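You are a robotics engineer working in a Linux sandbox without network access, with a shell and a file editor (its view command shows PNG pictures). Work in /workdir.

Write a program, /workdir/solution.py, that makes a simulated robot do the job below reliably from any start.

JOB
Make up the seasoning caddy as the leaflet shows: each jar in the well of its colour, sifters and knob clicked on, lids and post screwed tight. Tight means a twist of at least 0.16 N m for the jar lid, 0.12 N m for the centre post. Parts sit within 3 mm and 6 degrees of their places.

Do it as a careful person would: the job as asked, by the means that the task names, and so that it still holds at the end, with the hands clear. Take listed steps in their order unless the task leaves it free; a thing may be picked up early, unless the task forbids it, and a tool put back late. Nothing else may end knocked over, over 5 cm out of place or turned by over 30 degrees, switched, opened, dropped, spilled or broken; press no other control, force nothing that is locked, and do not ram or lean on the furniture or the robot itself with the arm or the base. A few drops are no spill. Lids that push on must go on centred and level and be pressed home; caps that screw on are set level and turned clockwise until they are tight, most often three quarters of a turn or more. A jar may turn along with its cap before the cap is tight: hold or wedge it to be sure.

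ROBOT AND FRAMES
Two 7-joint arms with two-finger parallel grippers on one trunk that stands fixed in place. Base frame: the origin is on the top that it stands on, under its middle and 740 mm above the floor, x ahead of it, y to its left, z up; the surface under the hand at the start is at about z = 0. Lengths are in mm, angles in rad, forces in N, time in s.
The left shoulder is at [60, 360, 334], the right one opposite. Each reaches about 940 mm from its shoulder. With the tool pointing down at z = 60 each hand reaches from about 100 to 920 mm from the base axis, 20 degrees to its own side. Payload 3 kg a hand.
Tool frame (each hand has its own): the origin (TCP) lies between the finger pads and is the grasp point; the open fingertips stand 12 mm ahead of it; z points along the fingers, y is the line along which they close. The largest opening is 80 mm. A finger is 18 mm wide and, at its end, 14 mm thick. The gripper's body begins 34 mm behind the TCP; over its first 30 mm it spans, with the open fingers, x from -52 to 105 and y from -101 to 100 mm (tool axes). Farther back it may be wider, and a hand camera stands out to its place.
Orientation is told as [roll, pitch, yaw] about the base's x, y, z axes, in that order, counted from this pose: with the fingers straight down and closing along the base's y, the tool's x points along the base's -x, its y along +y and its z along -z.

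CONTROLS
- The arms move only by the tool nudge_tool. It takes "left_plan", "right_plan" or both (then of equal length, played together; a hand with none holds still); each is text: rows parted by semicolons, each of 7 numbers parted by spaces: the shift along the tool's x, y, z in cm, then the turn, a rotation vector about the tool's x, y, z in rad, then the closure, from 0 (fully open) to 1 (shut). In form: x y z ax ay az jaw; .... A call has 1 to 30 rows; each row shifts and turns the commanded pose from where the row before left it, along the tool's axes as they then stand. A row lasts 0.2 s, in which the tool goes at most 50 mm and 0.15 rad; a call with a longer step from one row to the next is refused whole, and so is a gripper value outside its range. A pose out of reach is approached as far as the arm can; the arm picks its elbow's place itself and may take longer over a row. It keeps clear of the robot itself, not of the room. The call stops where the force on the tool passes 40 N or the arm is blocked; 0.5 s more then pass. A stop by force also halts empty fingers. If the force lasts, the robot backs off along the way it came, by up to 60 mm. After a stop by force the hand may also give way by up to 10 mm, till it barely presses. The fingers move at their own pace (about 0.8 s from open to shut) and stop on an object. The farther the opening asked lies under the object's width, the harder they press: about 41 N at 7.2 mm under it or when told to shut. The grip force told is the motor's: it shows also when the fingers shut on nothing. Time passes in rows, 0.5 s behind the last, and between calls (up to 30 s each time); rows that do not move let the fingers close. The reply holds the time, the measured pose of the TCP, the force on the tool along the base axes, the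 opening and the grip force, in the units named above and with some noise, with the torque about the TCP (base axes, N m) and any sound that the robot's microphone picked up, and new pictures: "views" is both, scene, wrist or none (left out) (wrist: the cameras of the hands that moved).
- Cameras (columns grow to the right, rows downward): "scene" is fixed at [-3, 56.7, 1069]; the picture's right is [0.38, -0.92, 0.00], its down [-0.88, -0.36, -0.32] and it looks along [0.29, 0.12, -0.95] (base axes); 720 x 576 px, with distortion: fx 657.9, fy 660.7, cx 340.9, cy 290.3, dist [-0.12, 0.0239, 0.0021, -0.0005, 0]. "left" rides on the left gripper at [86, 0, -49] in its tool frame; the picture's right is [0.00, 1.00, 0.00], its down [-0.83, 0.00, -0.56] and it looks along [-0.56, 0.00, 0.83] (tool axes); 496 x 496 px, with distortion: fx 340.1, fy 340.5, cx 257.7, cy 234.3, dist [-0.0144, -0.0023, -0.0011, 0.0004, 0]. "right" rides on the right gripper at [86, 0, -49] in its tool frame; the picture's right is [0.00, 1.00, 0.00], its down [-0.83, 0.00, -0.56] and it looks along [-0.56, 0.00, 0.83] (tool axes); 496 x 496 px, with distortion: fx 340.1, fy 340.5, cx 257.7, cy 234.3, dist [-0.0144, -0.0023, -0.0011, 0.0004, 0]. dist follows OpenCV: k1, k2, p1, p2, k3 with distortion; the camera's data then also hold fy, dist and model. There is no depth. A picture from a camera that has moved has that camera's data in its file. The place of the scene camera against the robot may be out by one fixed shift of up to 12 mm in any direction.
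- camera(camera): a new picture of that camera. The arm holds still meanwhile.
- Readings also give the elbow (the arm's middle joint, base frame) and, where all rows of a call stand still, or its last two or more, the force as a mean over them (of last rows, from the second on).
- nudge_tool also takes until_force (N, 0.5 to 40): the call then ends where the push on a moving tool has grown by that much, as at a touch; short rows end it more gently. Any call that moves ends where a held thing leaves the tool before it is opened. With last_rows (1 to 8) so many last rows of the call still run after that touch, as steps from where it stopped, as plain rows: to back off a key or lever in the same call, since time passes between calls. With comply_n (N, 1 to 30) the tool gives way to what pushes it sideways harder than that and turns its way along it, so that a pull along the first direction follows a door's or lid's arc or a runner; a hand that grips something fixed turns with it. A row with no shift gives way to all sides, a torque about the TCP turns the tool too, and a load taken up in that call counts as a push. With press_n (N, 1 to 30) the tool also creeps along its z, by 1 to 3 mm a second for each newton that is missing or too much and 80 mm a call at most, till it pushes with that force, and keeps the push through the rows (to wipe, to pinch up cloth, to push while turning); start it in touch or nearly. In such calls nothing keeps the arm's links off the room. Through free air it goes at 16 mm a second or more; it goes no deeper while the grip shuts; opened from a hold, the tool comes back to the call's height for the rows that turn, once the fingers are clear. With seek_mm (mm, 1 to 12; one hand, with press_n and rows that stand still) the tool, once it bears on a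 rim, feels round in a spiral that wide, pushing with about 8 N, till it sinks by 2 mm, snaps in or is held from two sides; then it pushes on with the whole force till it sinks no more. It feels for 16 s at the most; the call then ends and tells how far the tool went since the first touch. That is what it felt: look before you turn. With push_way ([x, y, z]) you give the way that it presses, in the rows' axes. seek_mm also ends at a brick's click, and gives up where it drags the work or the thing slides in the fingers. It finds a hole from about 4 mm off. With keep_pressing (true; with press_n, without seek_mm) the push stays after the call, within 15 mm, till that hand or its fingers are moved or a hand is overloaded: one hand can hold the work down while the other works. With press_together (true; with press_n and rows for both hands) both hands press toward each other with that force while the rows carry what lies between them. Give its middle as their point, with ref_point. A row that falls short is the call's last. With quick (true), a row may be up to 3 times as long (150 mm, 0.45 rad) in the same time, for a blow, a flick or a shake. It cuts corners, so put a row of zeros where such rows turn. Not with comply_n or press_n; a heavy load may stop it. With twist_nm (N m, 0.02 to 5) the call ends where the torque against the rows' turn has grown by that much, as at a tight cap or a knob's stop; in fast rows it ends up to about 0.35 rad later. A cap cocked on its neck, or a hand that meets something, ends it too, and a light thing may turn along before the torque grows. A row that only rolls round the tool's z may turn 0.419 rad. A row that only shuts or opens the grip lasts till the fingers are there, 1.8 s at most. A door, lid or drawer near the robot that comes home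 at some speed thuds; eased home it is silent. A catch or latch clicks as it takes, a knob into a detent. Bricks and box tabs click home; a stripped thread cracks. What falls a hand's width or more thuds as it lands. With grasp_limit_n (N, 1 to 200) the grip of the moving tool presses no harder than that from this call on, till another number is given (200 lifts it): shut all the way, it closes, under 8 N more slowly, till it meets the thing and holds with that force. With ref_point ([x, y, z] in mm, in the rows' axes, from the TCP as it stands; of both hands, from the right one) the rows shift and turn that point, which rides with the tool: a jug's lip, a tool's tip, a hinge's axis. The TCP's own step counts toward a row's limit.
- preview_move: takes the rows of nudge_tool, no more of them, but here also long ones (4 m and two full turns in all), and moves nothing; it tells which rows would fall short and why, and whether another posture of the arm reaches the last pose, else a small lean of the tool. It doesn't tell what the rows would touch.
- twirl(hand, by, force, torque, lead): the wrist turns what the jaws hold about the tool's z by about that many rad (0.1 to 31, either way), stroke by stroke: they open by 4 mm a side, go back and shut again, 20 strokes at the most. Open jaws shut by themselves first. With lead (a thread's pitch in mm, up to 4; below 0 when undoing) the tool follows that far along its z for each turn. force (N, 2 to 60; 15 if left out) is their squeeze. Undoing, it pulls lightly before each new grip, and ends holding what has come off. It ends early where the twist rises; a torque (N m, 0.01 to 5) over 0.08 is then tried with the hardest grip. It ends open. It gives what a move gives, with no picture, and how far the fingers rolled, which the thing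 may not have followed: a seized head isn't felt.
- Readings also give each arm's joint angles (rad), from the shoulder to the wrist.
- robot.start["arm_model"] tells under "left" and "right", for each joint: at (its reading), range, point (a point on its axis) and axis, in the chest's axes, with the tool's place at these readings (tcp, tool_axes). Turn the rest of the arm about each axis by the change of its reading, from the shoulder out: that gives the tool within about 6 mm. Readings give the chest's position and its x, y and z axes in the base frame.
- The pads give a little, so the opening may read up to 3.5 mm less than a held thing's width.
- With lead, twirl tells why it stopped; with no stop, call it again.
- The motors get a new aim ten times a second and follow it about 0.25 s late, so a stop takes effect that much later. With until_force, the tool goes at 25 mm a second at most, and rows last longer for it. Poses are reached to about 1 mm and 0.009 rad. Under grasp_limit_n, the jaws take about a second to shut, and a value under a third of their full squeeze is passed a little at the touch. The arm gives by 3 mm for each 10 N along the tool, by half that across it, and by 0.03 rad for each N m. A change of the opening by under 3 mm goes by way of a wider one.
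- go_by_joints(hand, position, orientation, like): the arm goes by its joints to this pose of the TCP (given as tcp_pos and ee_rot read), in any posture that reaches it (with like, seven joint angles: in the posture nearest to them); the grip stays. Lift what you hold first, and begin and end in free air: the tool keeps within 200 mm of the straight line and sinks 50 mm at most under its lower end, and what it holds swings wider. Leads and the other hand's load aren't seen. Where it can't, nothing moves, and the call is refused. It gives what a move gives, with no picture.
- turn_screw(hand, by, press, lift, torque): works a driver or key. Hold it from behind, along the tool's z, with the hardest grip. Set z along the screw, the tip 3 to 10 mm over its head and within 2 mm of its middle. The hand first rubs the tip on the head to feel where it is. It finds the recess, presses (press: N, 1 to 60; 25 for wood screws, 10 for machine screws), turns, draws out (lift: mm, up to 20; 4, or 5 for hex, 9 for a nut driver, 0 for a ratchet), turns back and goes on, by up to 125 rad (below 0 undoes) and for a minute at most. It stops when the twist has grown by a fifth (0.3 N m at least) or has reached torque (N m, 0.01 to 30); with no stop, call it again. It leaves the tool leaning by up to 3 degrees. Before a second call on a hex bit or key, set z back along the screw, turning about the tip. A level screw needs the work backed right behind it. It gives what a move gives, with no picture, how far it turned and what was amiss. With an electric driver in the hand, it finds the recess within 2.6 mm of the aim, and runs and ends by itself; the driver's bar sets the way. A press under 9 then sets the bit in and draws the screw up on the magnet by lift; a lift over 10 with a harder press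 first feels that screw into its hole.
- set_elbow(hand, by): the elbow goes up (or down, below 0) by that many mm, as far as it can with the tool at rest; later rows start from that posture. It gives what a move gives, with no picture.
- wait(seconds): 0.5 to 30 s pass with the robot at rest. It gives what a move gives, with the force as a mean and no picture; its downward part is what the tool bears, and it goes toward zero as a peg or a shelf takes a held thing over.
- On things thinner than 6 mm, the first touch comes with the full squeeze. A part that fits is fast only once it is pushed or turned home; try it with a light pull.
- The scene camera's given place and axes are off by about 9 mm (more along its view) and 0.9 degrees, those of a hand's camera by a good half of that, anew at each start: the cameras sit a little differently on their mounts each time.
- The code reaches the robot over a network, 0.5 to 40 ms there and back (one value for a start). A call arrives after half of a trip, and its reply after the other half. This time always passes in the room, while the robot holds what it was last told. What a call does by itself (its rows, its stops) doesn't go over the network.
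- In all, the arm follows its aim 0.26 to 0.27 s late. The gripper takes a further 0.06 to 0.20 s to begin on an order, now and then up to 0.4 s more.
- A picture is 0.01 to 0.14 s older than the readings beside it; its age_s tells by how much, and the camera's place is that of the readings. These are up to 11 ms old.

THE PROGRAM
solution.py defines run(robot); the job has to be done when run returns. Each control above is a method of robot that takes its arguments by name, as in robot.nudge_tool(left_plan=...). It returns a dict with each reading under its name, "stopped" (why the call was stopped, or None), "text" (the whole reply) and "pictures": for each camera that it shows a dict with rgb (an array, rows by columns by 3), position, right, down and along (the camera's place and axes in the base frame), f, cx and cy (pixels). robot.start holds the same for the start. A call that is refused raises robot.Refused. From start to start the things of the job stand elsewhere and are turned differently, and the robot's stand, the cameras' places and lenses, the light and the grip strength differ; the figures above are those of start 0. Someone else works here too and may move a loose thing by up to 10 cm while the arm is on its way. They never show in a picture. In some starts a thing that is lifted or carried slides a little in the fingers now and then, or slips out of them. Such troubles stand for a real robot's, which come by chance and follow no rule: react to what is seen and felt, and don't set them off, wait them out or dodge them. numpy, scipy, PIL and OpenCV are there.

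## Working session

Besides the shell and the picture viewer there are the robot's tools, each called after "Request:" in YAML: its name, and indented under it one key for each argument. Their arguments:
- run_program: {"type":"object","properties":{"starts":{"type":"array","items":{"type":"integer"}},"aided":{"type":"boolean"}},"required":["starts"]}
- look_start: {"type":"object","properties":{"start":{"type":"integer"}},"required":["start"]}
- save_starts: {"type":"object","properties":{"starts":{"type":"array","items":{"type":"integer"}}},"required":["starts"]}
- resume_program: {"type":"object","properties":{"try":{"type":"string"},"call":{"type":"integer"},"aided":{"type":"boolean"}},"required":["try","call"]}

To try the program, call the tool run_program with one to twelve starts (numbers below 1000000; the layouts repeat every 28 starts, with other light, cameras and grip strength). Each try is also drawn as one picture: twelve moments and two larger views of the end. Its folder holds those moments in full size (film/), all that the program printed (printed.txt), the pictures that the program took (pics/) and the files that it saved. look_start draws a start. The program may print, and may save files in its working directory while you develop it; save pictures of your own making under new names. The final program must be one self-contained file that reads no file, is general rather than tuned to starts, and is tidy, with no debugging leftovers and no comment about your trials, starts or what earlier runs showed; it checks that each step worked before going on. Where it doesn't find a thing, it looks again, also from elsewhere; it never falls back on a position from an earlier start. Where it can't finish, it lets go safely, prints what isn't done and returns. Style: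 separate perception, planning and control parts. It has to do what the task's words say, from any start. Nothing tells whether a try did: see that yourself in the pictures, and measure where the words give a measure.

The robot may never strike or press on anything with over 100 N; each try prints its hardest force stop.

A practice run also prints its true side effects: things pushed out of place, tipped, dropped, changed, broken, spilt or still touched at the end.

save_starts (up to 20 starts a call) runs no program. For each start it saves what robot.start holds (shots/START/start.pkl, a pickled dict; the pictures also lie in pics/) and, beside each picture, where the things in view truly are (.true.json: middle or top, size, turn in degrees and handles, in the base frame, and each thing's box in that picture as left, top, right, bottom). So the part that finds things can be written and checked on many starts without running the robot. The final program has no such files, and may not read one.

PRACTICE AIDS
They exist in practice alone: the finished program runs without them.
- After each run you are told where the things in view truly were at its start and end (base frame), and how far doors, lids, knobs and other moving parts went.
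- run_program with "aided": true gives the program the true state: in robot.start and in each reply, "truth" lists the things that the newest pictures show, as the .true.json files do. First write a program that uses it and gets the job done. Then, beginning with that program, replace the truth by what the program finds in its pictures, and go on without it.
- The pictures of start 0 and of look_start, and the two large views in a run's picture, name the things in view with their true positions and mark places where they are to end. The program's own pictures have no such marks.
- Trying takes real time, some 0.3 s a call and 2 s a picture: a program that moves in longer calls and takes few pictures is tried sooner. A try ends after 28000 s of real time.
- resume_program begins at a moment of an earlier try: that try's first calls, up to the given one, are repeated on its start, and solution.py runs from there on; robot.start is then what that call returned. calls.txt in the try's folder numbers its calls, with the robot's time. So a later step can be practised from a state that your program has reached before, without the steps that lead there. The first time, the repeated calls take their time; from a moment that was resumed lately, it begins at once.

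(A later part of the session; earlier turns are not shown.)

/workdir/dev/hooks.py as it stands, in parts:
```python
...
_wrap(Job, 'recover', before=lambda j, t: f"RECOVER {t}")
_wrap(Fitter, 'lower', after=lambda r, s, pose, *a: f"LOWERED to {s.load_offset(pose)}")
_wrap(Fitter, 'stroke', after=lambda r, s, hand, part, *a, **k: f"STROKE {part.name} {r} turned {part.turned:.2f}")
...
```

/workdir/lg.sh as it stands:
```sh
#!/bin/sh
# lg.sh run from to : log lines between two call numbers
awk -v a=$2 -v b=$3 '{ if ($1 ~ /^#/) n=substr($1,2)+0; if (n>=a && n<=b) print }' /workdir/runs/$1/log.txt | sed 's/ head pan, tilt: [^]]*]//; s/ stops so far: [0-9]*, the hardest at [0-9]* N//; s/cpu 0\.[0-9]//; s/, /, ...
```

View /workdir/runs/022_start9/film.png

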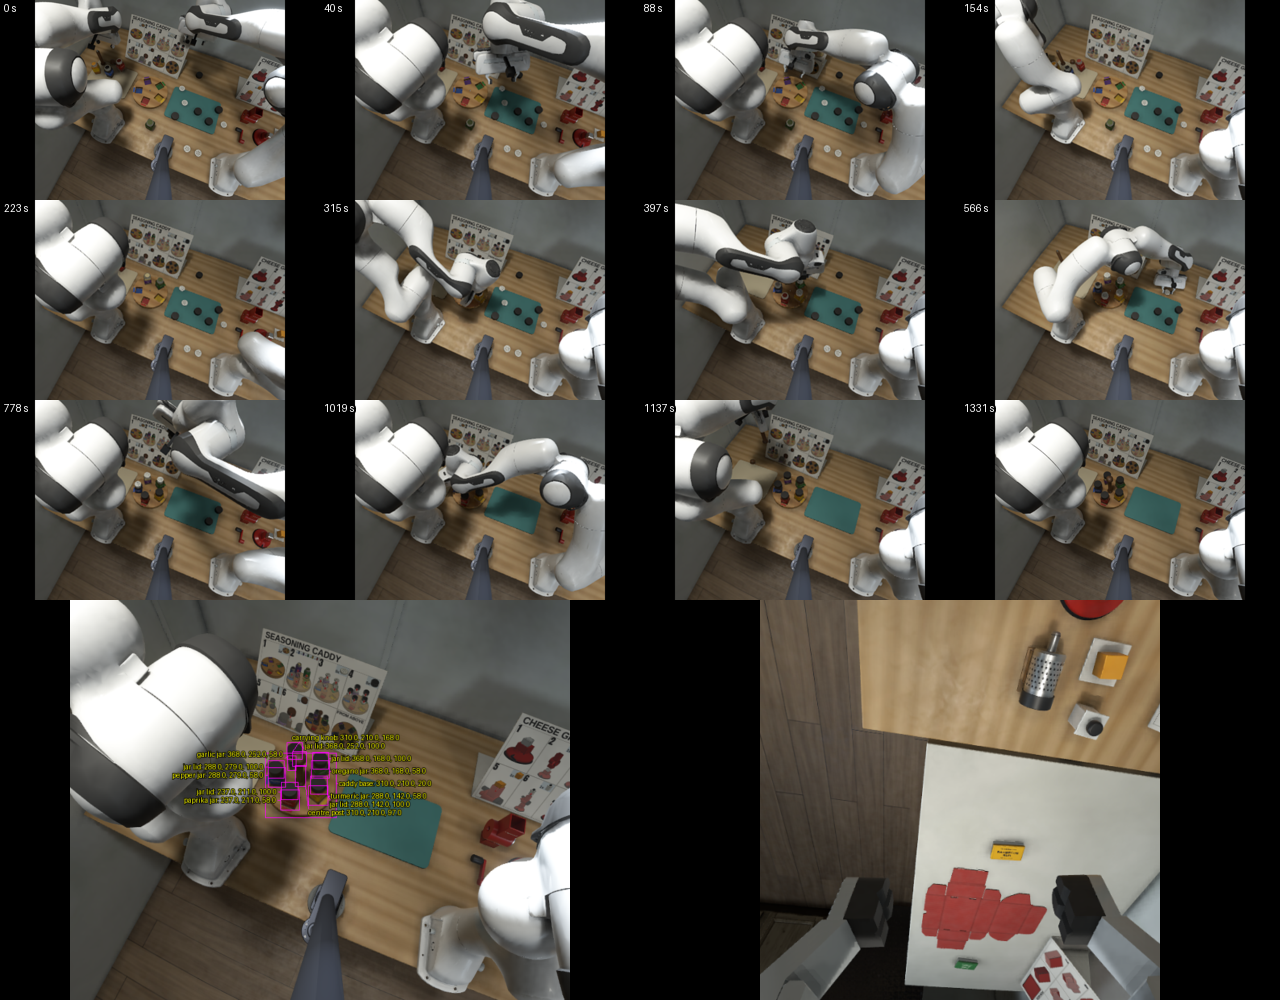

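```bash
cd /workdir; ls runs/022_start9 | head; grep -n "STROKE\|RECOVER\|LOWERED\|refused" runs/022_start9/log.txt | cut -c1-110 | awk '{printf "%s | ", $0} END {print ""}' | sed 's/LOWERED to/L/g; s/STROKE/S/g; s/turned//g; s/False/F/g; s/  */ /g'
```

```text
calls.txt
film
film.png
log.txt
pics
printed.txt
rec.pkl
solution.py
89:L [-0.4 -0.3 0.6] | 114:L [-0.5 -1.7 0.8] | 139:L [ 0.6 -0.7 0.9] | 162:L [-0.3 0.4 0.1] | 185:L [-0.4 -0.7 0.4] | 209:L [ 0.2 -0.1 -0.1] | 231:L [-0.5 -0.5 0.3] | 254:L [ 0.5 -0.1 0.1] | 263:RECOVER the sifter is not where it was | 268: #198 go_by_joints go_by_joints was refused: it found no way there; nothing moved [2.14, -0.82, -0.05, 1. | 289:L [-0.2 -0.1 0.1] | 304:RECOVER the sifter is not where it was | 330:L [1.1 0.8 0. ] | 354:L [ 0.7 -0.2 -0.4] | 381:L [0. 0.5 0.1] | 404:L [-0.8 0.3 0.7] | 406:S lid F 2.89 | 408:S lid F 5.60 | 414:S lid F 6.86 | 416:S lid F 7.31 | 418:S lid F 7.75 | 420:S lid True 7.91 | 443:L [ 0.4 -0.4 0.6] | 445:S lid F 0.70 | 452:S lid F 3.60 | 459:S lid F 6.51 | 465:S lid F 6.96 | 467:S lid F 7.41 | 469:S lid F 7.85 | 471:S lid True 8.09 | 494:L [-0.3 1. 0.7] | 499:S lid F 2.91 | 505:S lid F 5.81 | 511:S lid F 6.85 | 513:S lid F 7.31 | 515:S lid F 7.75 | 517:S lid True 7.91 | 538:L [0.3 0.7 0.9] | 540:S lid F 0.70 | 547:S lid F 3.60 | 553:S lid F 6.51 | 559:S lid F 6.96 | 561:S lid F 7.41 | 563:S lid F 7.85 | 565:S lid True 7.93 | 593:L [0.9 0.8 0.1] | 613: #446 go_by_joints go_by_joints was refused: it found no way there; nothing moved [1.18, 0.61, 0.06, 1.69 | 614: #447 go_by_joints go_by_joints was refused: it found no way there; nothing moved [1.18, 0.61, 0.05, 1.69 | 622:L [-0.9 -0.2 0.8] | 624:S lid F 2.90 | 626:S lid True 3.58 | 628:S lid True 3.69 | 630:S lid F 0.78 | 632:S lid F -0.31 | 638:S lid F -1.51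 | 642:RECOVER the lid did not sit right on its thread | 651:L [-0.7 0.3 -1.5] | 673:L [0.2 1.1 1. ] | 675:S lid F 2.90 | 677:S lid F 3.70 | 679:S lid F 4.39 | 681:S lid F 5.00 | 683:S lid F 5.50 | 689:S lid F 6.86 | 691:S lid F 7.30 | 693:S lid F 7.75 | 695:S lid True 7.97 | 720:L [0.4 0.6 0.7] | 722:S post F 0.90 | 728:S post F 3.31 | 734:S post F 5.31 | 740:S post F 7.61 | 746:S post F 9.71 | 752:S post F 11.31 | 758:S post F 12.81 | 764:S post F 14.21 | 770:S post F 15.71 | 776:S post F 17.01 | 782:S post F 17.85 | 784:S post F 18.29 | 790:S post F 18.74 | 792:S post F 19.18 | 798:S post True 19.21 | 821:L [0.6 0.4 6.4] | 845:L [1.4 0.5 0.4] | 
```

```bash
cd /workdir; for r in 022_start9 022_start1; do ls -l --time-style=full-iso runs/$r runs/$r/pics | awk '{print $7,$9}' | sed -n '2,9p;12p;30p;60p;90p;$p' | cut -c1-8,19- | tr '\n' ' '; ls runs/$r/pics | wc -l; done; head -5 runs/022_start9/calls.txt; nproc; ps aux --sort=-%cpu | head -5 | cut -c1-150
```

```text
  00:00:00 calls.txt 20:31:31 film 00:00:00 film.png 20:30:29 log.txt 20:30:12 pics 20:30:29 printed.txt 20:30:29 rec.pkl   00:00:00 020_left.json 00:00:00 076_left.json 00:00:00 175_left.json 00:00:00 664_left.png 194
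  00:00:00 calls.txt 20:49:14 film 00:00:00 film.png 20:47:56 log.txt 20:47:42 pics 20:47:56 printed.txt 20:47:56 rec.pkl   00:00:00 021_left.json 00:00:00 081_left.json 00:00:00 138_left.json 00:00:00 998_right.png 380
1 2.0 s go_by_joints
2 3.8 s go_by_joints
3 5.6 s go_by_joints
4 7.3 s go_by_joints
5 7.3 s camera
2
USER       PID %CPU %MEM    VSZ   RSS TTY      STAT START   TIME COMMAND
root      4085  0.5  0.0      0     0 ?        I    19:46   0:19 [kdamond.0]
root         1  0.2  0.2  62772 11900 ?        S<Ll 16:44   0:38 /process_api --firecracker-init --addr 0.0.0.0:2024 --max-ws-buffer-size 32768 --bloc
root      4118  0.0  0.0      0     0 ?        I    19:51   0:03 [kworker/0:0-cgroup_pidlist_destroy]
```

```bash
cd /workdir; ./lg.sh 022_start9 449 470 210; ./lg.sh 022_start9 560 600 210
```

```text
  #449 camera right 
HELD lid grade -0.05 change [ 0.1  0.5 -0.3 -0.   0.4  0. ] given err [-0.4 -0.  -0.4] tilt 0:0 seen err [ 0.1  0.1 -0.1] tilt 0:0
CONFIRM sifter True grades [0.55] moved [ 0.4 -0.9  0. ] at [288.4 277.9 102.7] err [ 0.4 -0.1 -0.3] tilt 0:0
  #450 997.4 go_by r  p=[289.1,277.8,128.7] e=[0,0.01,-1.53] F=[0.6,-0.5,-0.4] T=[-0.01,0.02,-0.02] op=45.3 
  #451 998.2 go_by r  p=[289.3,277.9,129.0] e=[0,0.01,-1.53] F=[0,-0.7,0] T=[0.01,-0.01,-0.02] op=45.3 
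  #452 1001.5 nudge19 r {'until_force': 5} p=[287.5,277.9,108.7] e=[0,0.01,-1.53] F=[-0.2,-0.2,0.7] T=[-0.03,-0.06,0.01] op=45.3  stopped in row 14 (right hand): force changed; the commanded pose now lies on th
LOWERED to [-0.9 -0.2  0.8]
  #453 1008.1 nudge29 r {'twist_nm': 0.21,'press_n': 4} p=[288.7,277.9,106.9] e=[0,0.0,1.85] F=[-3.2,-0.9,3.9] T=[-0.11,0.22,0.01] op=45.3 
STROKE lid False turned 2.90
  #454 1010.4 nudge10 r {'twist_nm': 0.21,'press_n': 4} p=[289.2,277.9,106.6] e=[0,0.01,1.17] F=[-0.5,0.1,0.7] T=[0.02,0.06,-0.01] op=45.3  stopped in row 9 (left hand): the arm was blocked (arm near the other 
STROKE lid True turned 3.58
  #455 1012.8 nudge30 r {'twist_nm': 0.42,'press_n': 4} p=[288.8,278.2,106.5] e=[0.01,0.01,1.07] F=[0.4,-0.3,0] T=[0.01,-0.01,0.02] op=45.3  the left upper arm leant on something,up to 9 N stopped in row 9 (rig
STROKE lid True turned 3.69
  #456 1019.3 nudge29 r  p=[288.8,278.6,108.1] e=[0,0.0,-2.32] F=[-2.0,1.0,4.0] T=[0.03,0.11,-0.01] op=45.3 
STROKE lid False turned 0.78
  #457 1022.2 nudge11 r  p=[287.9,279.1,108.7] e=[0.01,0,-1.22] F=[0.5,0.7,5.2] T=[0.04,0.07,-0.03] op=45.3 
STROKE lid False turned -0.31
  #458 1023.9 nudge1 r  p=[288.0,278.8,108.6] e=[0.01,0,-1.22] F=[0.1,-0.2,-0.8] T=[-0.03,-0.01,-0.01] op=65.7 
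  #459 1026.1 nudge8 r  p=[287.9,278.6,107.0] e=[-0.01,0,2.16] F=[1.3,-0.2,-0.4] T=[0.01,0.01,0.02] op=65.7 
  #460 1026.9 go_by r  p=[289.0,277.9,108.6] e=[0,0,2.15] F=[-0.3,0,-0.4] T=[0,0.03,-0.02] op=65.7 
  #461 1028.3 nudge1 r  p=[289.0,277.9,108.5] e=[0,0,2.16] F=[-0.4,0.9,-0.3] T=[0.01,-0.04,-0.01] op=46.3 
  #462 1031.4 nudge12 r  p=[289.4,277.4,108.8] e=[0,0.0,-2.92] F=[-0.5,1.4,2.3] T=[0.05,0.02,-0.01] op=46.3 
STROKE lid False turned -1.51
  #463 1035.1 nudge15 r {'until_force': 6} p=[288.4,277.1,151.1] e=[0,0.0,-2.93] F=[-0.2,0.2,0.2] T=[-0.02,-0.04,0.01] op=46.3 
  #464 camera right 
HELD lid grade -0.23 change [-0.1  0.6 -1.5 -0.5  0.7  0. ] given err [ 0.6  0.1 -2.3] tilt 0:0 seen err [ 0.7 -0.5 -0.7] tilt 1:0
RECOVER the lid did not sit right on its thread
  #465 1037.0 wait r {'seconds': 1.0} p=[288.4,277.0,151.0] e=[0,0.0,-2.93] F=[-0.5,-0.3,0.4] T=[-0.03,-0.02,0] op=46.3 
  #466 1040.7 go_by r  p=[335.1,60.2,288.9] e=[-0.48,0.03,1.95] F=[0,0.2,-0.4] T=[-0.02,0.01,-0.01] op=46.3 cpu 1.2
  #467 1042.0 go_by r  p=[243.7,-73.0,64.7] e=[0,0,1.57] F=[-0.5,0.3,-0.2] T=[-0.01,-0.01,0.03] op=46.3 
  #468 camera right 
HELD lid grade 0.54 change [ 0.4 -0.2 -0.1  0.6  0.2  0. ] given err [-0.9 -1.1 -0.2] tilt 1:0 seen err [-0.7 -1.5 -0. ] tilt 1:0
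  #469 1043.6 go_by r  p=[245.0,-72.1,35.3] e=[0,0.0,1.57] F=[0.3,0.3,0.3] T=[0.01,-0.01,0] op=46.3 
  #470 1044.3 go_by r  p=[245.0,-72.1,35.4] e=[0,0.0,1.57] F=[-0.3,0.1,-0.4] T=[-0.01,0.01,-0.02] op=46.3 
  #560 1225.6 nudge4 l  p=[310.5,210.5,138.9] e=[0,0,2.0] F=[-0.2,-0.5,0.4] T=[-0.01,0.02,0] op=41.4 
  #561 1226.4 go_by l  p=[309.5,210.2,140.3] e=[0,0,2.0] F=[-0.3,-0.6,0.2] T=[0.01,-0.03,0.02] op=41.4 
  #562 1227.5 nudge1 l  p=[309.8,210.4,140.2] e=[0,0,2.0] F=[2.9,1.9,0.5] T=[0.03,-0.02,-0.03] op=21.1 
  #563 1230.8 nudge13 l {'twist_nm': 0.16,'press_n': 4} p=[310.4,210.2,139.7] e=[0,0,0.7] F=[-0.1,0.5,4.7] T=[-0.02,-0.03,0] op=21.1 
STROKE post False turned 17.01
  #564 1232.3 nudge1 l  p=[310.3,210.3,139.7] e=[0,0,0.7] F=[0.5,-0.2,-0.6] T=[-0.03,0.03,0] op=41.0 
  #565 1233.8 nudge4 l  p=[309.6,209.8,138.9] e=[0,0,2.0] F=[0,0.9,-0.5] T=[-0.03,0.01,0] op=41.0 
  #566 1234.6 go_by l  p=[309.4,209.5,139.7] e=[0,0,2.0] F=[0.6,-0.7,-0.1] T=[0,0.01,0.02] op=41.0 
  #567 1235.7 nudge1 l  p=[309.8,209.8,139.6] e=[0,0,2.0] F=[0.5,0.2,0.8] T=[0.01,0.03,0] op=21.0 
  #568 1238.2 nudge9 l {'twist_nm': 0.16,'press_n': 4} p=[309.6,209.8,139.4] e=[0,0,1.16] F=[-0.8,-0.3,3.8] T=[0,0.05,0.03] op=21.0 
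STROKE post False turned 17.85
  #569 1244.8 nudge30 l {'twist_nm': 0.32,'press_n': 4} p=[309.6,210.0,139.4] e=[0,0,0.71] F=[-0.8,-0.4,4.8] T=[-0.02,-0.01,0.07] op=21.0 
STROKE post False turned 18.29
  #570 1246.5 nudge1 l  p=[309.6,210.0,139.3] e=[0,0,0.71] F=[0.4,-0.2,-0.5] T=[0.01,0,0.0] op=41.0 
  #571 1247.8 nudge4 l  p=[309.4,210.0,137.9] e=[0,0.0,2.02] F=[0.2,0.1,0.5] T=[0.01,0.02,-0.01] op=41.0 
  #572 1248.6 go_by l  p=[309.3,209.7,139.3] e=[0,0.0,2.01] F=[-0.3,0.3,-0.9] T=[-0.01,-0.02,0.02] op=41.0 
  #573 1249.7 nudge1 l  p=[310.0,210.0,138.9] e=[0,0.0,2.02] F=[-1.2,0.2,-0.1] T=[0.03,0.01,0] op=21.2 
  #574 1256.4 nudge30 l {'twist_nm': 0.32,'press_n': 4} p=[310.0,209.9,138.9] e=[0,0.0,1.57] F=[-2.2,0.3,4.5] T=[0.04,0.01,0.19] op=21.2 
STROKE post False turned 18.74
  #575 1265.1 nudge30 l {'twist_nm': 0.32,'press_n': 4} p=[309.8,209.7,138.5] e=[0,0.0,1.13] F=[-2.1,-0.4,3.7] T=[0.01,0.06,0.4] op=21.2 
STROKE post False turned 19.18
  #576 1267.0 nudge1 l  p=[309.8,209.7,138.5] e=[0,0.0,1.13] F=[-0.2,0.8,-0.4] T=[0.01,0.01,0.02] op=41.1 
  #577 1268.1 nudge3 l  p=[309.8,209.8,137.4] e=[0,0,2.02] F=[-0.1,0.8,0.2] T=[-0.02,0,-0.03] op=41.1 
  #578 1268.9 go_by l  p=[309.7,209.7,139.5] e=[0,0,2.02] F=[-0.2,-0.6,0.2] T=[0.02,0,0.01] op=41.1 
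  #579 1270.0 nudge1 l  p=[310.0,209.8,139.5] e=[0,0,2.02] F=[1.3,1.2,-0.1] T=[-0.02,0,0.09] op=21.4 
  #580 1271.4 nudge30 l {'twist_nm': 0.32,'press_n': 4} p=[310.1,209.7,139.4] e=[0,0.0,2.0] F=[0.6,-0.7,-0.2] T=[0.01,-0.02,0.03] op=21.4  stopped in row 3 (left hand): the torque grew by the amount asked; the 
STROKE post True turned 19.21
  #581 1272.3 nudge1 l  p=[310.1,209.7,139.4] e=[0,0.0,2.0] F=[0.3,0.9,-0.3] T=[0.01,-0.02,-0.04] op=36.2 
  #582 1273.9 nudge5 l  p=[310.4,210.1,194.7] e=[0,0,2.0] F=[0.3,0.1,-0.6] T=[0.01,-0.02,-0.03] op=36.2 
ADVANCE knob at call 582
MOVE knob left from [427.1 555.6  18.4] to table [372. 552.   8.] cost 3.2
  #583 1277.6 go_by l  p=[420.4,309.8,232.4] e=[0.03,0.24,1.97] F=[0.6,0,0.2] T=[0.01,-0.01,-0.04] op=36.2 cpu 2.0
  #584 1279.5 go_by l  p=[423.0,563.2,146.9] e=[0,0.14,2.07] F=[-0.1,0.6,-0.1] T=[0,0.02,0.02] op=36.2 
  #585 1280.6 go_by l  p=[423.3,562.9,76.9] e=[0,0.14,2.07] F=[-0.4,-0.2,-0.2] T=[0.02,0,-0.02] op=36.2 
  #586 1281.5 nudge1 l  p=[423.2,563.1,76.9] e=[0,0.14,2.07] F=[-0.1,-0.3,-0.9] T=[0.02,0.04,0] op=52.4 
  #587 camera left 
CONFIRM knob True grades [0.43,0.66] moved [ 0.8 -0.2  1.9] at [427.9 555.4  20.3] 
  #588 1285.2 nudge15 l {'until_force': 5} p=[427.3,556.3,25.5] e=[-0.02,0.13,2.04] F=[-0.4,0.4,-0.5] T=[0.01,-0.01,-0.02] op=52.4 
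  #589 1286.9 nudge1 l  p=[427.2,556.3,25.3] e=[-0.02,0.14,2.04] F=[0.2,0,-0.1] T=[0.01,0.02,-0.01] op=38.9 
  #590 camera left 
HELD knob grade 0.32 change [ 0.6 -0.2 -1.2 -0.2 -3.7 -0.1] given  seen 
  #591 1288.4 nudge4 l  p=[426.7,554.9,66.2] e=[-0.02,0.14,2.04] F=[-0.6,-0.1,-0.5] T=[-0.03,-0.02,0.03] op=38.9 
  #592 1289.8 go_by l  p=[426.7,554.6,171.0] e=[-0.02,0.14,2.04] F=[0.3,-0.6,-0.5] T=[-0.03,0,0.0] op=38.9 
  #593 1291.7 go_by l  p=[371.8,552.1,69.3] e=[0,0,1.57] F=[-0.3,0.1,-0.4] T=[0,-0.05,-0.01] op=38.9 
  #594 camera left 
HELD knob grade 0.41 change [  4.4   0.2  -0.8  -0.1 -20.3  -0.1] given  seen 
  #595 1293.4 go_by l  p=[371.6,556.5,36.9] e=[0,0.36,1.57] F=[0.1,-0.4,-0.1] T=[0.02,-0.02,0.01] op=38.9 
  #596 1294.1 go_by l  p=[371.9,556.3,37.7] e=[0,0.36,1.58] F=[-0.9,-0.1,-1.8] T=[0.02,-0.01,-0.01] op=38.9 
  #597 1295.4 nudge16 l {'until_force': 4} p=[372.8,556.7,31.7] e=[-0.01,0.36,1.56] F=[-0.6,0.1,0.6] T=[0.03,0.02,-0.01] op=38.9  stopped in row 4 (left hand): force changed; the commanded pose now lies on the 
LOWERED to [0.6 0.4 6.4]
  #598 1296.9 nudge1 l  p=[372.8,556.7,31.6] e=[-0.01,0.36,1.56] F=[-1.4,-0.7,0.8] T=[-0.01,0,0.02] op=52.1 
  #599 1298.4 nudge5 l  p=[372.9,575.2,84.1] e=[-0.01,0.36,1.56] F=[-0.6,0.1,-0.3] T=[0,-0.04,-0.02] op=52.1 
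ADVANCE knob at call 599
MOVE knob left from [372.  552.   22.5] to seat [309.9 210.  152.8] cost 4.2
  #600 1300.6 go_by l  p=[372.2,551.8,82.2] e=[0,0.0,1.04] F=[-0.4,0.3,0.3] T=[0.02,0,0.01] op=52.1 
```

```bash
cd /workdir; for r in runs/013_* runs/016_*; do echo -n "$r "; stat -c %y $r/log.txt | cut -c12-19 | tr '\n' ' '; tail -1 $r/printed.txt; done; grep -n "^MOVE\|RECOVER\|FIND\|False\|left the tool\|heard" runs/022_start1/log.txt | grep -v "STROKE\|snap" | sed 's/  */ /g' | cut -c1-175 | head -90
```

```text
runs/013_start1 18:09:58 t 124.5 calls 63 cpu 67
runs/013_start12 18:09:47 t 122.9 calls 61 cpu 75
runs/013_start14 18:07:00 t 115.3 calls 59 cpu 56
runs/013_start15 18:09:38 t 121.4 calls 65 cpu 66
runs/013_start16 18:09:46 t 109.5 calls 55 cpu 56
runs/013_start17 18:09:49 t 115.3 calls 59 cpu 59
runs/013_start19 18:09:08 t 104.4 calls 57 cpu 63
runs/013_start2 18:09:57 t 115.3 calls 60 cpu 77
runs/013_start20 18:09:34 t 108.8 calls 57 cpu 66
runs/013_start4 18:06:47 t 106.7 calls 57 cpu 55
runs/013_start5 18:06:52 t 110.3 calls 59 cpu 64
runs/013_start9 18:07:11 t 118.0 calls 59 cpu 56
runs/016_start12 19:00:25 t 1251.0 calls 617 cpu 264
runs/016_start9 18:56:10 t 1008.2 calls 521 cpu 190
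36:FIND red jar [[65.0, 785.0, 48.0]]
37:FIND yellow jar [[499.0, 960.0, 48.0]]
38:FIND green jar [[252.0, 773.0, 56.0]]
39:FIND purple jar [[90.0, 686.0, 48.0]]
40:FIND blue jar [[215.0, 901.0, 48.0]]
41:FIND post [[232.0, 664.0, 76.0]]
42:FIND knob [[197.0, 963.0, 18.0]]
43:FIND lid [[243.0, 324.0, 18.0], [222.0, 1.0, 10.0], [114.0, 223.0, 10.0], [209.0, 103.0, 18.0], [432.0, 124.0, 14.0]]
44:FIND sifter [[350.0, 117.0, 12.0], [375.0, 358.0, 12.0], [304.0, 48.0, 8.0], [134.0, 524.0, 4.0], [134.0, 101.0, 4.0]]
71:MOVE purple jar left from [ 90.4 686.4 47.6] to seat [368. 552.7 9.8] cost 3.1
95:MOVE green jar left from [251.5 772.5 55.6] to seat [368. 468.1 9.9] cost 2.8
116:MOVE blue jar left from [214.8 900.6 47.7] to seat [287.6 578.9 10. ] cost 3.3
128: #101 221.2 go_by l p=[213.9, 900.8, 111.3] e=[0.0, 0.2, 1.74] F=[-0.1, 0.2, 0.6] T=[-0.01, 0.01, 0.0] op=0.0 cpu 0.5 stopped (left hand): the held thing left the tool; th
129:RECOVER the left arm did not arrive: stopped (left hand): the held thing left the tool; the commanded pose is now the measured one
137:FIND blue jar [[210.0, 925.0, 56.0]]
139:MOVE blue jar left from [209.7 924.6 55.7] to seat [287.6 578.9 10. ] cost 3.2
163:MOVE yellow jar left from [499.8 960. 47.7] to seat [287.7 442. 9.9] cost 5.2
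174:RECOVER there is no way for the left arm
181: #138 314.5 nudge19 l {'until_force': 4} p=[442.9, 1007.6, 77.8] e=[-0.02, -0.18, 1.05] F=[1.2, -0.4, 0.4] T=[0.0, 0.01, -0.01] op=0.1 cpu 0.0 stopped in row 7 (left hand)
188:FIND yellow jar [[427.0, 942.0, 28.0]]
190:MOVE red jar left from [ 64.8 784.7 47.7] to seat [238. 510.5 9.9] cost 7.9
201: #152 336.4 go_by l p=[66.1, 784.7, 113.0] e=[0.0, 0.4, 2.43] F=[-0.8, 1.0, -0.1] T=[-0.02, 0.04, 0.02] op=0.0 cpu 0.5 stopped (left hand): the held thing left the tool; t
202:RECOVER the left arm did not arrive: stopped (left hand): the held thing left the tool; the commanded pose is now the measured one
210:FIND red jar [[67.0, 803.0, 48.0]]
212:MOVE red jar left from [ 66.9 803.3 47.6] to seat [238. 510.5 9.9] cost 7.6
235:MOVE yellow jar left from [426.7 941.6 27.9] to table [380. 920. 8.] cost 7.7
257:MOVE yellow jar left from [380. 920. 55.7] to seat [287.7 441.9 9.9] cost 5.1
268:RECOVER there is no way for the left arm
279:MOVE yellow jar left from [380. 920. 55.7] to seat [287.7 441.9 9.9] cost 6.4
301:MOVE sifter left from [349.9 116.3 12.3] to seat [368.2 552.7 98.9] cost 2.8
324:MOVE sifter left from [374.6 357.7 12.3] to table [380. 792. 8.] cost 3.5
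345:MOVE sifter left from [380. 792. 12.3] to seat [287.7 578.9 98.9] cost 2.9
365:MOVE sifter left from [305. 47.7 9.3] to table [ 108. -144. 0.] cost 3.9
388:MOVE sifter left from [ 108. -144. 4.3] to seat [368.2 468. 98.9] cost 3.7
391:CONFIRM sifter False grades [-0.23, -0.14] moved [0. 0. 0.] at [ 108. -144. 4.3] err [ 3. -5. -0.7] tilt 0:0
392:RECOVER the sifter is not where it was
398:FIND sifter [[105.0, -139.0, 4.0]]
400:MOVE sifter left from [ 104.8 -138.5 4.3] to seat [368.2 468. 98.9] cost 3.6
425:CONFIRM green jar False grades [-0.11] moved [0. 0. 0.] at [367.3 468.5 57.5] err [ 0.3 0.5 -0.5] tilt 0:0
426:RECOVER the green jar is not where it was
435:CONFIRM purple jar False grades [-0.14] moved [0. 0. 0.] at [368.1 552.5 57.6] err [ 0.1 -0.5 -0.4] tilt 0:0
436:RECOVER the purple jar is not where it was
445:CONFIRM purple jar False grades [-0.19] moved [0. 0. 0.] at [368. 552.7 57.6] err [ 0. -0.3 -0.4] tilt 0:0
446:RECOVER the purple jar is not where it was
455:CONFIRM purple jar False grades [-0.09] moved [0. 0. 0.] at [368. 552.7 57.5] err [ 0. -0.3 -0.5] tilt 0:0
456:RECOVER the purple jar is not where it was
465:CONFIRM purple jar False grades [-0.05] moved [0. 0. 0.] at [368.1 552.7 57.5] err [ 0.1 -0.3 -0.5] tilt 0:0
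466:RECOVER the purple jar is not where it was
475:CONFIRM purple jar False grades [-0.06] moved [0. 0. 0.] at [368.1 552.6 57.5] err [ 0.1 -0.4 -0.5] tilt 0:0
476:RECOVER the purple jar is not where it was
485:CONFIRM purple jar False grades [-0.03] moved [0. 0. 0.] at [367.9 552.7 57.5] err [-0.1 -0.3 -0.5] tilt 0:0
486:RECOVER the purple jar is not where it was
506:MOVE sifter left from [133.8 524.1 4.2] to table [108. 696. 0.] cost 6.0
529:MOVE sifter left from [108. 696. 4.3] to seat [412.7 509. 99. ] cost 3.3
552:MOVE sifter right from [133.7 101.4 4.3] to table [324. 104. 8.] cost 3.7
576:MOVE sifter left from [324. 104. 12.3] to seat [358.7 443.8 99. ] cost 4.4
585:CONFIRM sifter False grades [-0.13, -0.15] moved [0. 0. 0.] at [324. 104. 12.3] err [-2. 7. -0.7] tilt 0:0
586:RECOVER the sifter is not where it was
592:FIND sifter [[326.0, 97.0, 12.0]]
594:MOVE sifter left from [326.3 97. 12.3] to seat [358.7 443.8 99. ] cost 4.1
617:MOVE lid left from [222.6 0.5 10.3] to seat [411.6 510.2 89. ] cost 3.2
663:MOVE lid right from [243. 324.5 18.2] to table [308. 16. 0.] cost 4.8
688:MOVE lid left from [308. 16. 10.3] to seat [367.2 579.5 89. ] cost 3.6
736:MOVE lid right from [114.9 223.2 10.3] to table [308. 16. 0.] cost 6.3
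759:MOVE lid left from [308. 16. 10.3] to seat [358.7 443.4 89. ] cost 4.3
822:MOVE lid left from [209.2 103. 18.3] to table [212. 16. 0.] cost 3.2
845:MOVE lid left from [212. 16. 10.3] to seat [375. 578.7 88.9] cost 2.8
894:MOVE lid left from [432.9 123.4 14.7] to table [372. 120. 8.] cost 3.1
916:MOVE lid left from [372. 120. 18.3] to seat [293. 560.2 89. ] cost 3.8
957:MOVE post left from [231.6 664.5 76.2] to seat [348. 512. 27.9] cost 2.9
1041:MOVE knob left from [196.7 963.1 18.2] to table [156. 960. 0.] cost 2.8
1062:MOVE knob left from [156. 960. 14.5] to seat [348. 512. 153.3] cost 3.0
1086:RECOVER the knob has shifted in the fingers
1096:RECOVER the knob has shifted in the fingers
1109:MOVE knob left from [132. 832. 14.5] to seat [347.9 512.3 153.3] cost 3.1
1119:RECOVER the knob is not where it was
1125:FIND knob [[141.0, 835.0, 14.0]]
1127:MOVE knob left from [140.7 835. 14.5] to seat [347.9 512.3 153.3] cost 3.1
1137:RECOVER the knob is not where it was
1143:FIND knob [[133.0, 835.0, 15.0]]
1145:MOVE knob left from [133.4 834.7 14.5] to seat [347.9 512.3 153.3] cost 3.3
1169:RECOVER the knob has shifted in the fingers
1181:MOVE knob left from [132. 832. 14.5] to seat [348. 512.2 153.2] cost 3.1
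1184:CONFIRM knob False grades [-0.63, -0.58] moved [0. 0. 0.] at [132. 832. 14.5] err [-5. 34. -0.5] tilt 0:180
1185:RECOVER the knob is not where it was
1193:FIND knob [[138.0, 798.0, 14.0]]
1195:MOVE knob left from [137.9 798.2 13.5] to hand () cost 1.6
1236:MOVE knob right from [244. 240. 22.5] to table [372. 112. 8.] cost 2.2
1240:RECOVER the knob lies otherwise than it seemed from afar
1242:MOVE knob right from [244.6 240.2 21.5] to hand () cost 1.1
```

```bash
cd /workdir; ./lg.sh 022_start1 126 139 200; echo; ./lg.sh 022_start1 765 850 185 | grep -v "^ADV"
```

```text
  #126 268.3 go_by l  p=[496.5,949.5,123.7] e=[0,-0.2,1.29] F=[-0.1,-0.5,-0.4] T=[0,-0.03,-0.01] op=58.3 
  #127 camera left 
CONFIRM yellow jar True grades [0.44,0.36,0.43,0.39] moved [-0.3 -0.5 -0.1] at [499.5 959.5  47.6] err [-0.5 -0.5 -0.4] tilt 0:0
  #128 272.3 nudge15 l {'until_force': 5} p=[500.1,958.7,69.6] e=[0,-0.21,1.28] F=[0.5,-0.4,0.5] T=[0.02,-0.01,-0.03] op=58.3 
  #129 273.1 go_by l  p=[499.6,959.6,69.8] e=[0,-0.2,1.28] F=[0.9,-0.5,0] T=[0.04,-0.03,0.01] op=58.3 
  #130 274.8 nudge1 l  p=[499.6,959.7,69.9] e=[0,-0.2,1.28] F=[0.7,-0.5,-0.2] T=[0.02,-0.03,0.03] op=43.6 
  #131 camera left 
HELD yellow jar grade -0.44 change [-0.2 -0.2  0.1 -0.  -0.8 -0.2] given err [-0.5 -0.5 -0.4] tilt 0:0 seen err [-0.2 -0.  -0.4] tilt 1:0
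  #132 277.3 nudge4 l  p=[499.2,959.5,111.3] e=[0,-0.2,1.28] F=[-1.3,0.3,-0.4] T=[-0.03,0,0.02] op=43.6 cpu 1.1
RECOVER there is no way for the left arm
  #133 308.4 wait r {'seconds': 1.0} p=[118.6,-694.1,470.1] e=[0,0.0,-1.4] F=[0.3,0.1,-0.2] T=[-0.01,-0.02,-0.02] op=80.0 cpu 29.6
  #134 309.8 go_by l  p=[500.4,959.0,252.2] e=[0,-0.2,1.28] F=[0.4,0.6,-1.2] T=[0.01,-0.01,0] op=43.6 
  #135 311.1 go_by l  p=[443.8,1008.2,112.1] e=[0,-0.2,1.04] F=[0.1,0.4,-1.3] T=[0,0.0,0.03] op=43.6 
  #136 camera left 
HELD yellow jar grade -0.38 change [-0.4 -0.4  0.  -0.8 -1.  -0.3] given err [ 0.1  0.3 -0.2] tilt 1:0 seen err [ 0.6  1.  -0.2] tilt 2:0
  #137 312.7 go_by l  p=[443.3,1008.2,95.6] e=[-0.01,-0.18,1.04] F=[0,0.9,-0.9] T=[-0.03,-0.03,-0.03] op=43.6 
  #138 314.5 nudge19 l {'until_force': 4} p=[442.9,1007.6,77.8] e=[-0.02,-0.18,1.05] F=[1.2,-0.4,0.4] T=[0,0.01,-0.01] op=0.1  stopped in row 7 (left hand): the held thing left the tool; the commanded
  #139 315.9 nudge1 l  p=[443.0,1007.7,78.0] e=[-0.02,-0.18,1.05] F=[0.1,-0.1,-0.8] T=[0.02,0,0.01] op=58.3 
ADVANCE jar at call 139

  #765 1673.1 nudge16 l {'until_force': 4} p=[155.6,958.2,20.2] e=[-0.01,-0.52,1.31] F=[-0.6,0.5,0.3] T=[-0.01,-0.01,0.02] op=38.5  stopped in row 10 (left hand): force changed; the com
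LOWERED to [ 0.  -0.3  1.3]
  #766 1674.3 nudge1 l  p=[154.8,957.5,19.9] e=[-0.01,-0.52,1.31] F=[0,-0.3,-0.1] T=[0.02,0,-0.01] op=52.7 
  #767 1675.8 nudge5 l  p=[148.2,931.8,67.2] e=[-0.01,-0.52,1.31] F=[-0.1,0.4,-0.7] T=[0.01,0.01,0.02] op=52.7 
MOVE knob left from [156.  960.   14.5] to seat [348.  512.  153.3] cost 3.0
  #768 1678.9 go_by l  p=[155.7,960.2,144.4] e=[0,0.0,0.78] F=[-0.1,0.3,-0.7] T=[-0.02,0,0.0] op=52.7 cpu 1.0
  #769 1679.9 go_by l  p=[156.5,960.6,74.3] e=[0,0,0.78] F=[0.3,0.1,-0.3] T=[0.03,0,-0.01] op=52.7 
  #770 camera left 
CONFIRM knob True grades [0.34,0.13] moved [-0.2  0.4 -0. ] at [155.8 960.4  14.5] err [-6.2 -6.6 -0.5] tilt 0:0
  #771 1683.8 nudge16 l {'until_force': 5} p=[156.2,959.8,18.6] e=[0,0.0,0.78] F=[0.9,-0.1,0.2] T=[-0.01,-0.01,-0.01] op=52.7 
  #772 1685.2 nudge1 l  p=[156.2,959.8,18.7] e=[0,0.0,0.78] F=[-0.5,-1.0,-0.8] T=[-0.01,-0.03,-0.02] op=36.6 
  #773 camera left 
HELD knob grade 0.4 change [ -0.6  -0.    4.5   0.  -17.3   0. ] given err [-6.7 -7.1 -0.5] tilt 0:0 seen err [-5.4 -5.9 -4.7] tilt 17:0
  #774 1686.9 nudge4 l  p=[155.1,960.4,60.2] e=[0,0.0,0.78] F=[-0.5,0.6,-0.4] T=[-0.02,0,0.02] op=36.6 
  #775 1688.3 go_by l  p=[155.8,960.1,165.3] e=[0,0.0,0.78] F=[0,-0.6,0.9] T=[-0.03,0.02,-0.01] op=36.6 
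  #776 1690.5 go_by l  p=[347.8,511.6,213.8] e=[0,0,-1.02] F=[-0.8,0.8,-0.3] T=[0.02,0.03,0.01] op=36.6 
  #777 camera left 
HELD knob grade 0.01 change [-0.3  0.1  0.  -0.1  0.4 -0. ] given err [-4.3  5.9 -4.6] tilt 17:1 seen err [-4.1  5.7 -4.7] tilt 17:1
CONFIRM post True grades [0.44] moved [-0.2  0.2 -0. ] at [347.8 512.2  96.1] err [-0.2  0.2 -0.9] tilt 0:0
  #778 1691.9 go_by l  p=[348.6,512.2,191.1] e=[0,0,-1.02] F=[0.3,0.5,0] T=[0,0.0,-0.01] op=36.6 
  #779 1692.7 go_by l  p=[348.3,512.4,191.0] e=[0,0,-1.02] F=[0.8,-0.8,-0.1] T=[0.02,0,0.01] op=36.6 
  #780 1695.7 nudge19 l {'until_force': 16} p=[348.3,511.2,179.4] e=[0,0.0,-1.02] F=[-0.5,-0.7,-0.1] T=[-0.03,0.03,0.01] op=36.3  stopped in row 12 (left hand): force changed; the comma
LOWERED to [ 0.6 -1.1  7.4]
  #781 1706.5 nudge3 l {'press_n': 16,'push_way': [-0.0019999986666669333,-0.002999989500013025,0.9999935000130417],'seek_mm': 4} p=[350.9,508.6,173.5] e=[0,0,-1.02] F=[-0.2,-0.2,0.4] T
  #782 1708.5 nudge7 l  p=[352.0,508.4,214.1] e=[0,0,-1.02] F=[0.6,-0.3,-0.4] T=[0,-0.05,0.02] op=36.1 
  #783 camera left 
HELD knob grade -0.02 change [ -2.2   0.2   0.9  -0.1 -11.8  -0.1] given err [-6.   8.7 -4.3] tilt 17:51 seen err [-3.8  5.4 -4.6] tilt 29:51
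CONFIRM post True grades [0.51,0.5] moved [0.1 0.  0. ] at [347.9 512.3  96.1] err [-0.1  0.3 -0.9] tilt 0:0
RECOVER the knob has shifted in the fingers
  #784 1710.6 wait r {'seconds': 1.0} p=[118.9,-694.4,469.9] e=[0,0.0,-1.39] F=[-0.8,0.4,0] T=[0.01,-0.01,-0.02] op=60.7 
  #785 1714.4 go_by l  p=[156.2,960.3,166.7] e=[0,0.21,-1.83] F=[-0.4,0.6,-0.8] T=[0.01,0,0.03] op=36.1 
  #786 1715.6 go_by l  p=[156.0,960.2,61.9] e=[0,0.21,-1.83] F=[-0.2,0.7,0.3] T=[-0.01,-0.01,-0.01] op=36.1 
  #787 camera left 
HELD knob grade -0.05 change [  0.5  -0.   -1.   -0.  -13.3  -0. ] given err [ 2.2  6.3 -2.8] tilt 18:63 seen err [ 1.7  4.4 -0.6] tilt 31:63
  #788 1717.2 go_by l  p=[156.4,962.3,31.4] e=[0,0.44,-1.83] F=[0.6,-0.9,0.1] T=[0.05,-0.01,-0.01] op=36.1 
  #789 1718.2 nudge16 l {'until_force': 4} p=[156.3,961.9,29.3] e=[-0.01,0.44,-1.84] F=[0.3,0.4,0.2] T=[0.01,0.01,0.02] op=36.1  stopped in row 3 (left hand): force changed; the command
LOWERED to [-0.1 -0.2 10.4]
  #790 1719.6 nudge4 l  p=[156.3,961.2,71.1] e=[-0.01,0.44,-1.84] F=[0.3,0.2,-0.2] T=[0.01,-0.01,0] op=36.1 
RECOVER the knob has shifted in the fingers
  #791 1721.1 wait r {'seconds': 1.0} p=[118.9,-694.4,469.9] e=[0,0.0,-1.39] F=[0,-0.7,-0.2] T=[0.01,-0.01,-0.03] op=60.7 
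  #792 1724.4 go_by l  p=[151.7,919.0,127.6] e=[0,-0.01,-0.28] F=[-0.1,-0.4,0] T=[0.01,0.02,-0.03] op=36.1 
  #793 1727.3 go_by l  p=[132.4,831.8,235.7] e=[0,0.44,1.3] F=[0.1,-0.1,0.2] T=[0.03,0.01,0.02] op=36.1 
  #794 1728.6 go_by l  p=[132.7,831.9,61.0] e=[0,0.44,1.31] F=[0.1,-0.2,-0.7] T=[0.01,0.02,0.03] op=36.1 
  #795 camera left 
HELD knob grade 0.27 change [ -0.2  -0.1   0.3  -0.1 -16.4  -0.1] given err [-1.4 -5.2  0.4] tilt 17:76 seen err [-0.8 -2.9  1.5] tilt 34:76
  #796 1730.2 go_by l  p=[131.6,829.9,42.0] e=[0,0.72,1.3] F=[0.1,-1.4,-0.5] T=[0.04,0.01,0.01] op=36.1 
  #797 1731.7 nudge18 l {'until_force': 4} p=[131.4,830.3,30.6] e=[0,0.73,1.31] F=[-0.4,-0.1,0.6] T=[0,0.0,-0.03] op=36.1  stopped in row 5 (left hand): force changed; the commanded pos
LOWERED to [-0.2  0.4 11.3]
  #798 1732.8 nudge1 l  p=[132.3,829.6,30.8] e=[0,0.73,1.31] F=[-1.1,0.8,0.5] T=[-0.05,-0.01,-0.01] op=52.0 
  #799 1734.4 nudge5 l  p=[141.5,864.2,70.3] e=[0,0.73,1.31] F=[-0.4,0.5,-0.5] T=[0.04,-0.01,0.01] op=52.0 
MOVE knob left from [132.  832.   14.5] to seat [347.9 512.3 153.3] cost 3.1
  #800 1737.5 go_by l  p=[132.0,832.2,144.1] e=[0,0,0.26] F=[-1.2,0.6,0.8] T=[-0.01,-0.02,-0.01] op=52.0 cpu 1.0
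  #801 1738.6 go_by l  p=[132.4,831.7,73.9] e=[0,0.0,0.26] F=[0.3,0.2,0.4] T=[0.07,0,0.0] op=52.0 
  #802 camera left 
CONFIRM knob True grades [0.22,0.09] moved [-0.2  1.7  0. ] at [131.8 833.7  14.5] err [ 0.8 -1.3 -4.5] tilt 0:90
  #803 1742.4 nudge15 l {'until_force': 5} p=[130.6,834.5,18.6] e=[0,0.0,0.27] F=[-0.1,0,0.6] T=[0.02,0.04,0.02] op=52.0 
  #804 1743.2 go_by l  p=[131.5,833.8,18.8] e=[0,0,0.27] F=[0.1,1.0,-0.5] T=[0,0.0,0.01] op=52.0 
  #805 1744.3 nudge1 l  p=[132.2,833.4,19.4] e=[0,0,0.27] F=[-0.3,0.1,0.2] T=[-0.03,0.01,0.02] op=28.8 
  #806 1745.5 nudge1 l  p=[132.2,833.4,19.3] e=[0,0,0.27] F=[-0.7,0.1,0.1] T=[0.01,0.01,0] op=52.5 
  #807 1747.0 nudge5 l  p=[132.2,833.8,74.6] e=[0,0,0.27] F=[0.5,-1.0,0.4] T=[0,0.02,-0.03] op=52.5 
RECOVER the knob is not where it was
  #808 1749.3 go_by l  p=[76.6,818.0,211.8] e=[0,0.0,0.26] F=[-0.1,0.9,-0.2] T=[-0.02,0.01,0] op=52.5 
  #809 camera left 
  #810 1751.4 go_by l  p=[246.7,833.6,183.9] e=[0,0.9,0] F=[0.1,-0.6,0.6] T=[0.04,-0.01,0.02] op=52.5 
  #811 camera left 
FIND knob [[141.0,835.0,14.0]]
MOVE knob left from [140.7 835.   14.5] to seat [347.9 512.3 153.3] cost 3.1
  #812 1754.8 go_by l  p=[140.6,834.7,143.8] e=[0,0,-0.1] F=[1.1,0.5,-1.4] T=[0.02,0.02,-0.01] op=52.5 cpu 1.3
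  #813 1755.8 go_by l  p=[140.9,834.7,73.7] e=[0,0,-0.1] F=[0.4,-0.7,-0.1] T=[0.04,-0.01,-0.04] op=52.5 
  #814 camera left 
CONFIRM knob True grades [0.42,0.23,0.25,0.27] moved [ 1.  -1.4  0. ] at [141.7 833.6  14.5] err [ 4.7 -1.4 -4.5] tilt 0:90
  #815 1759.7 nudge15 l {'until_force': 5} p=[140.3,834.1,18.6] e=[0,0,-0.07] F=[0,-0.4,1.0] T=[0.01,0.01,0.03] op=52.5 
  #816 1760.5 go_by l  p=[141.4,833.3,19.6] e=[0,0,-0.07] F=[-1.1,0.1,0.6] T=[0,-0.01,-0.01] op=52.5 
  #817 1761.6 nudge1 l  p=[141.4,833.2,19.5] e=[0,0,-0.07] F=[-0.1,0.3,0.3] T=[0.01,0.01,0.04] op=28.3 
  #818 1762.8 nudge1 l  p=[141.4,833.2,19.4] e=[0,0,-0.07] F=[0,0.1,-0.6] T=[0,0.02,-0.02] op=52.6 
  #819 1764.3 nudge5 l  p=[142.5,833.7,74.9] e=[0,0,-0.07] F=[0.4,0.7,0] T=[-0.02,0.01,0] op=52.6 
RECOVER the knob is not where it was
  #820 1766.6 go_by l  p=[143.1,832.2,220.2] e=[0,0.3,-0.52] F=[0.3,0.7,-0.4] T=[0.01,-0.04,-0.02] op=52.6 
  #821 camera left 
  #822 1769.1 go_by l  p=[299.8,833.0,142.9] e=[0,1.2,0] F=[-0.2,-0.5,-0.9] T=[-0.03,0.02,0.01] op=52.6 
  #823 camera left 
FIND knob [[133.0,835.0,15.0]]
MOVE knob left from [133.4 834.7  14.5] to seat [347.9 512.3 153.3] cost 3.3
  #824 1772.5 go_by l  p=[133.9,834.7,214.0] e=[0,0,0.94] F=[-0.6,0.2,-0.4] T=[0.02,-0.01,0] op=52.6 cpu 1.3
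  #825 1773.8 go_by l  p=[133.7,835.2,74.3] e=[0,0.0,0.94] F=[-0.7,-0.9,0.6] T=[-0.03,0.03,0.03] op=52.6 
  #826 camera left 
CONFIRM knob True grades [0.26,0.27,0.26,0.3] moved [1.4 2.4 0. ] at [134.8 837.   14.5] err [ 1.8  3.  -4.5] tilt 0:90
  #827 1777.8 nudge16 l {'until_force': 5} p=[136.2,837.6,17.7] e=[0,0.0,0.97] F=[0.8,-0.1,-0.5] T=[0,0.01,-0.02] op=52.6 
  #828 1778.6 go_by l  p=[135.2,836.8,18.7] e=[0,0.0,0.97] F=[0.4,0.9,-0.2] T=[-0.02,0.05,0] op=52.6 
  #829 1780.3 nudge1 l  p=[134.8,836.8,19.6] e=[0,0.0,0.97] F=[-0.2,0.2,0] T=[0.01,0,0.02] op=38.3 
  #830 camera left 
HELD knob grade -0.11 change [ 0.3  0.  -0.5 -0.  -2.6 -0. ] given err [ 2.9  3.  -5.5] tilt 0:89 seen err [ 2.8  2.9 -5. ] tilt 3:89
  #831 1782.0 nudge4 l  p=[133.9,836.7,59.8] e=[0,0.0,0.97] F=[0.2,-0.6,0.2] T=[0.01,-0.02,-0.01] op=38.3 
  #832 1783.5 go_by l  p=[134.6,835.6,164.1] e=[0,0.0,0.97] F=[-0.9,0.4,-0.3] T=[-0.02,0,-0.04] op=38.3 
  #833 1785.7 go_by l  p=[347.8,512.0,214.2] e=[0,0,-1.01] F=[0.7,0,-0.3] T=[0.01,0,-0.03] op=38.3 
  #834 camera left 
HELD knob grade 0.06 change [-1.4  0.2 -0.7 -0.1  4.6  0. ] given err [ 0.9 -4.1 -5.4] tilt 3:89 seen err [ 1.5 -4.8 -4.6] tilt 2:89
CONFIRM post True grades [0.39,0.46] moved [ 0. -0. -0.] at [347.9 512.3  96.1] err [-0.1  0.3 -0.9] tilt 0:0
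  #835 1787.2 go_by l  p=[347.3,513.3,191.3] e=[0,-0.08,-0.98] F=[0.6,-1.1,-0.9] T=[0.03,0,0.02] op=38.3 
  #836 1789.9 nudge19 l {'until_force': 16} p=[347.3,514.3,183.1] e=[0,-0.08,-0.98] F=[0.7,1.0,2.3] T=[0.06,-0.01,0.03] op=38.3  stopped in row 11 (left hand): force changed; the comman
LOWERED to [ 0.4  0.9 11.1]
  #837 1807.0 nudge3 l {'press_n': 16,'push_way': [0.0799146939691727,0,0.9968017063026194],'seek_mm': 4} p=[352.0,511.8,183.0] e=[0,-0.08,-0.98] F=[1.8,-1.6,10.9] T=[0,-0.01,0] op=38.6
  #838 1808.8 nudge6 l  p=[351.5,512.4,211.0] e=[0,-0.08,-0.98] F=[-0.4,-0.1,0] T=[-0.01,-0.02,0.01] op=38.6 
  #839 camera left 
HELD knob grade -0.04 change [ 2.5 -0.4 -2.   0.2 18.4 -0. ] given err [ 2.4 -4.6 -4.7] tilt 2:90 seen err [-0.1 -1.6 -3.1] tilt 16:90
CONFIRM post True grades [0.45,0.47] moved [ 0.1 -0.   0. ] at [348.  512.2  96.1] err [-0.   0.2 -0.9] tilt 0:0
RECOVER the knob has shifted in the fingers
  #840 1811.0 wait r {'seconds': 1.0} p=[119.0,-694.5,469.7] e=[0,0.0,-1.39] F=[0.1,-0.4,-0.1] T=[0,0.0,0] op=60.7 
  #841 1815.0 go_by l  p=[131.3,832.0,164.6] e=[0,-0.4,-2.09] F=[-0.3,0,0.4] T=[-0.01,-0.06,0.02] op=38.3 
  #842 1816.1 go_by l  p=[132.2,832.0,60.1] e=[0,-0.4,-2.09] F=[-0.3,0,-0.1] T=[0.01,0.01,0.02] op=38.3 
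  #843 camera left 
HELD knob grade -0.21 change [-0.4 -0.2 -0.4 -0.2 13.   0.1] given err [-2.1 -2.4 -1.7] tilt 3:76 seen err [-2.1 -2.  -0.8] tilt 10:76
  #844 1817.7 go_by l  p=[131.2,830.5,29.4] e=[0,-0.63,-2.1] F=[-0.2,0.2,-0.2] T=[0.06,0,0.0] op=38.3 
  #845 1819.5 nudge16 l {'until_force': 4} p=[132.3,831.0,23.6] e=[0,-0.63,-2.09] F=[0.6,0.4,1.1] T=[-0.03,0,0.04] op=38.3  stopped in row 6 (left hand): force changed; the commanded po
LOWERED to [0.7 0.5 6.3]
  #846 1820.4 nudge1 l  p=[132.3,831.0,23.6] e=[0,-0.63,-2.09] F=[-0.5,-0.5,-0.1] T=[0.02,-0.01,0.01] op=52.2 
  #847 1822.0 nudge5 l  p=[147.6,858.7,69.2] e=[0,-0.63,-2.09] F=[-0.3,0.8,0.3] T=[-0.02,-0.02,-0.01] op=52.2 
MOVE knob left from [132.  832.   14.5] to seat [348.  512.2 153.2] cost 3.1
  #848 1824.9 go_by l  p=[132.3,832.2,74.0] e=[0,0.0,-1.31] F=[-0.4,-0.5,0.5] T=[0.02,0.03,0.03] op=52.2 cpu 1.0
  #849 camera left 
CONFIRM knob False grades [-0.63,-0.58] moved [0. 0. 0.] at [132.  832.   14.5] err [-5.  34.  -0.5] tilt 0:180
RECOVER the knob is not where it was
  #850 1827.5 go_by l  p=[132.7,830.3,220.3] e=[0,0.3,-1.31] F=[0.2,-0.4,-0.8] T=[0.02,-0.02,-0.01] op=52.2 cpu 1.1
```

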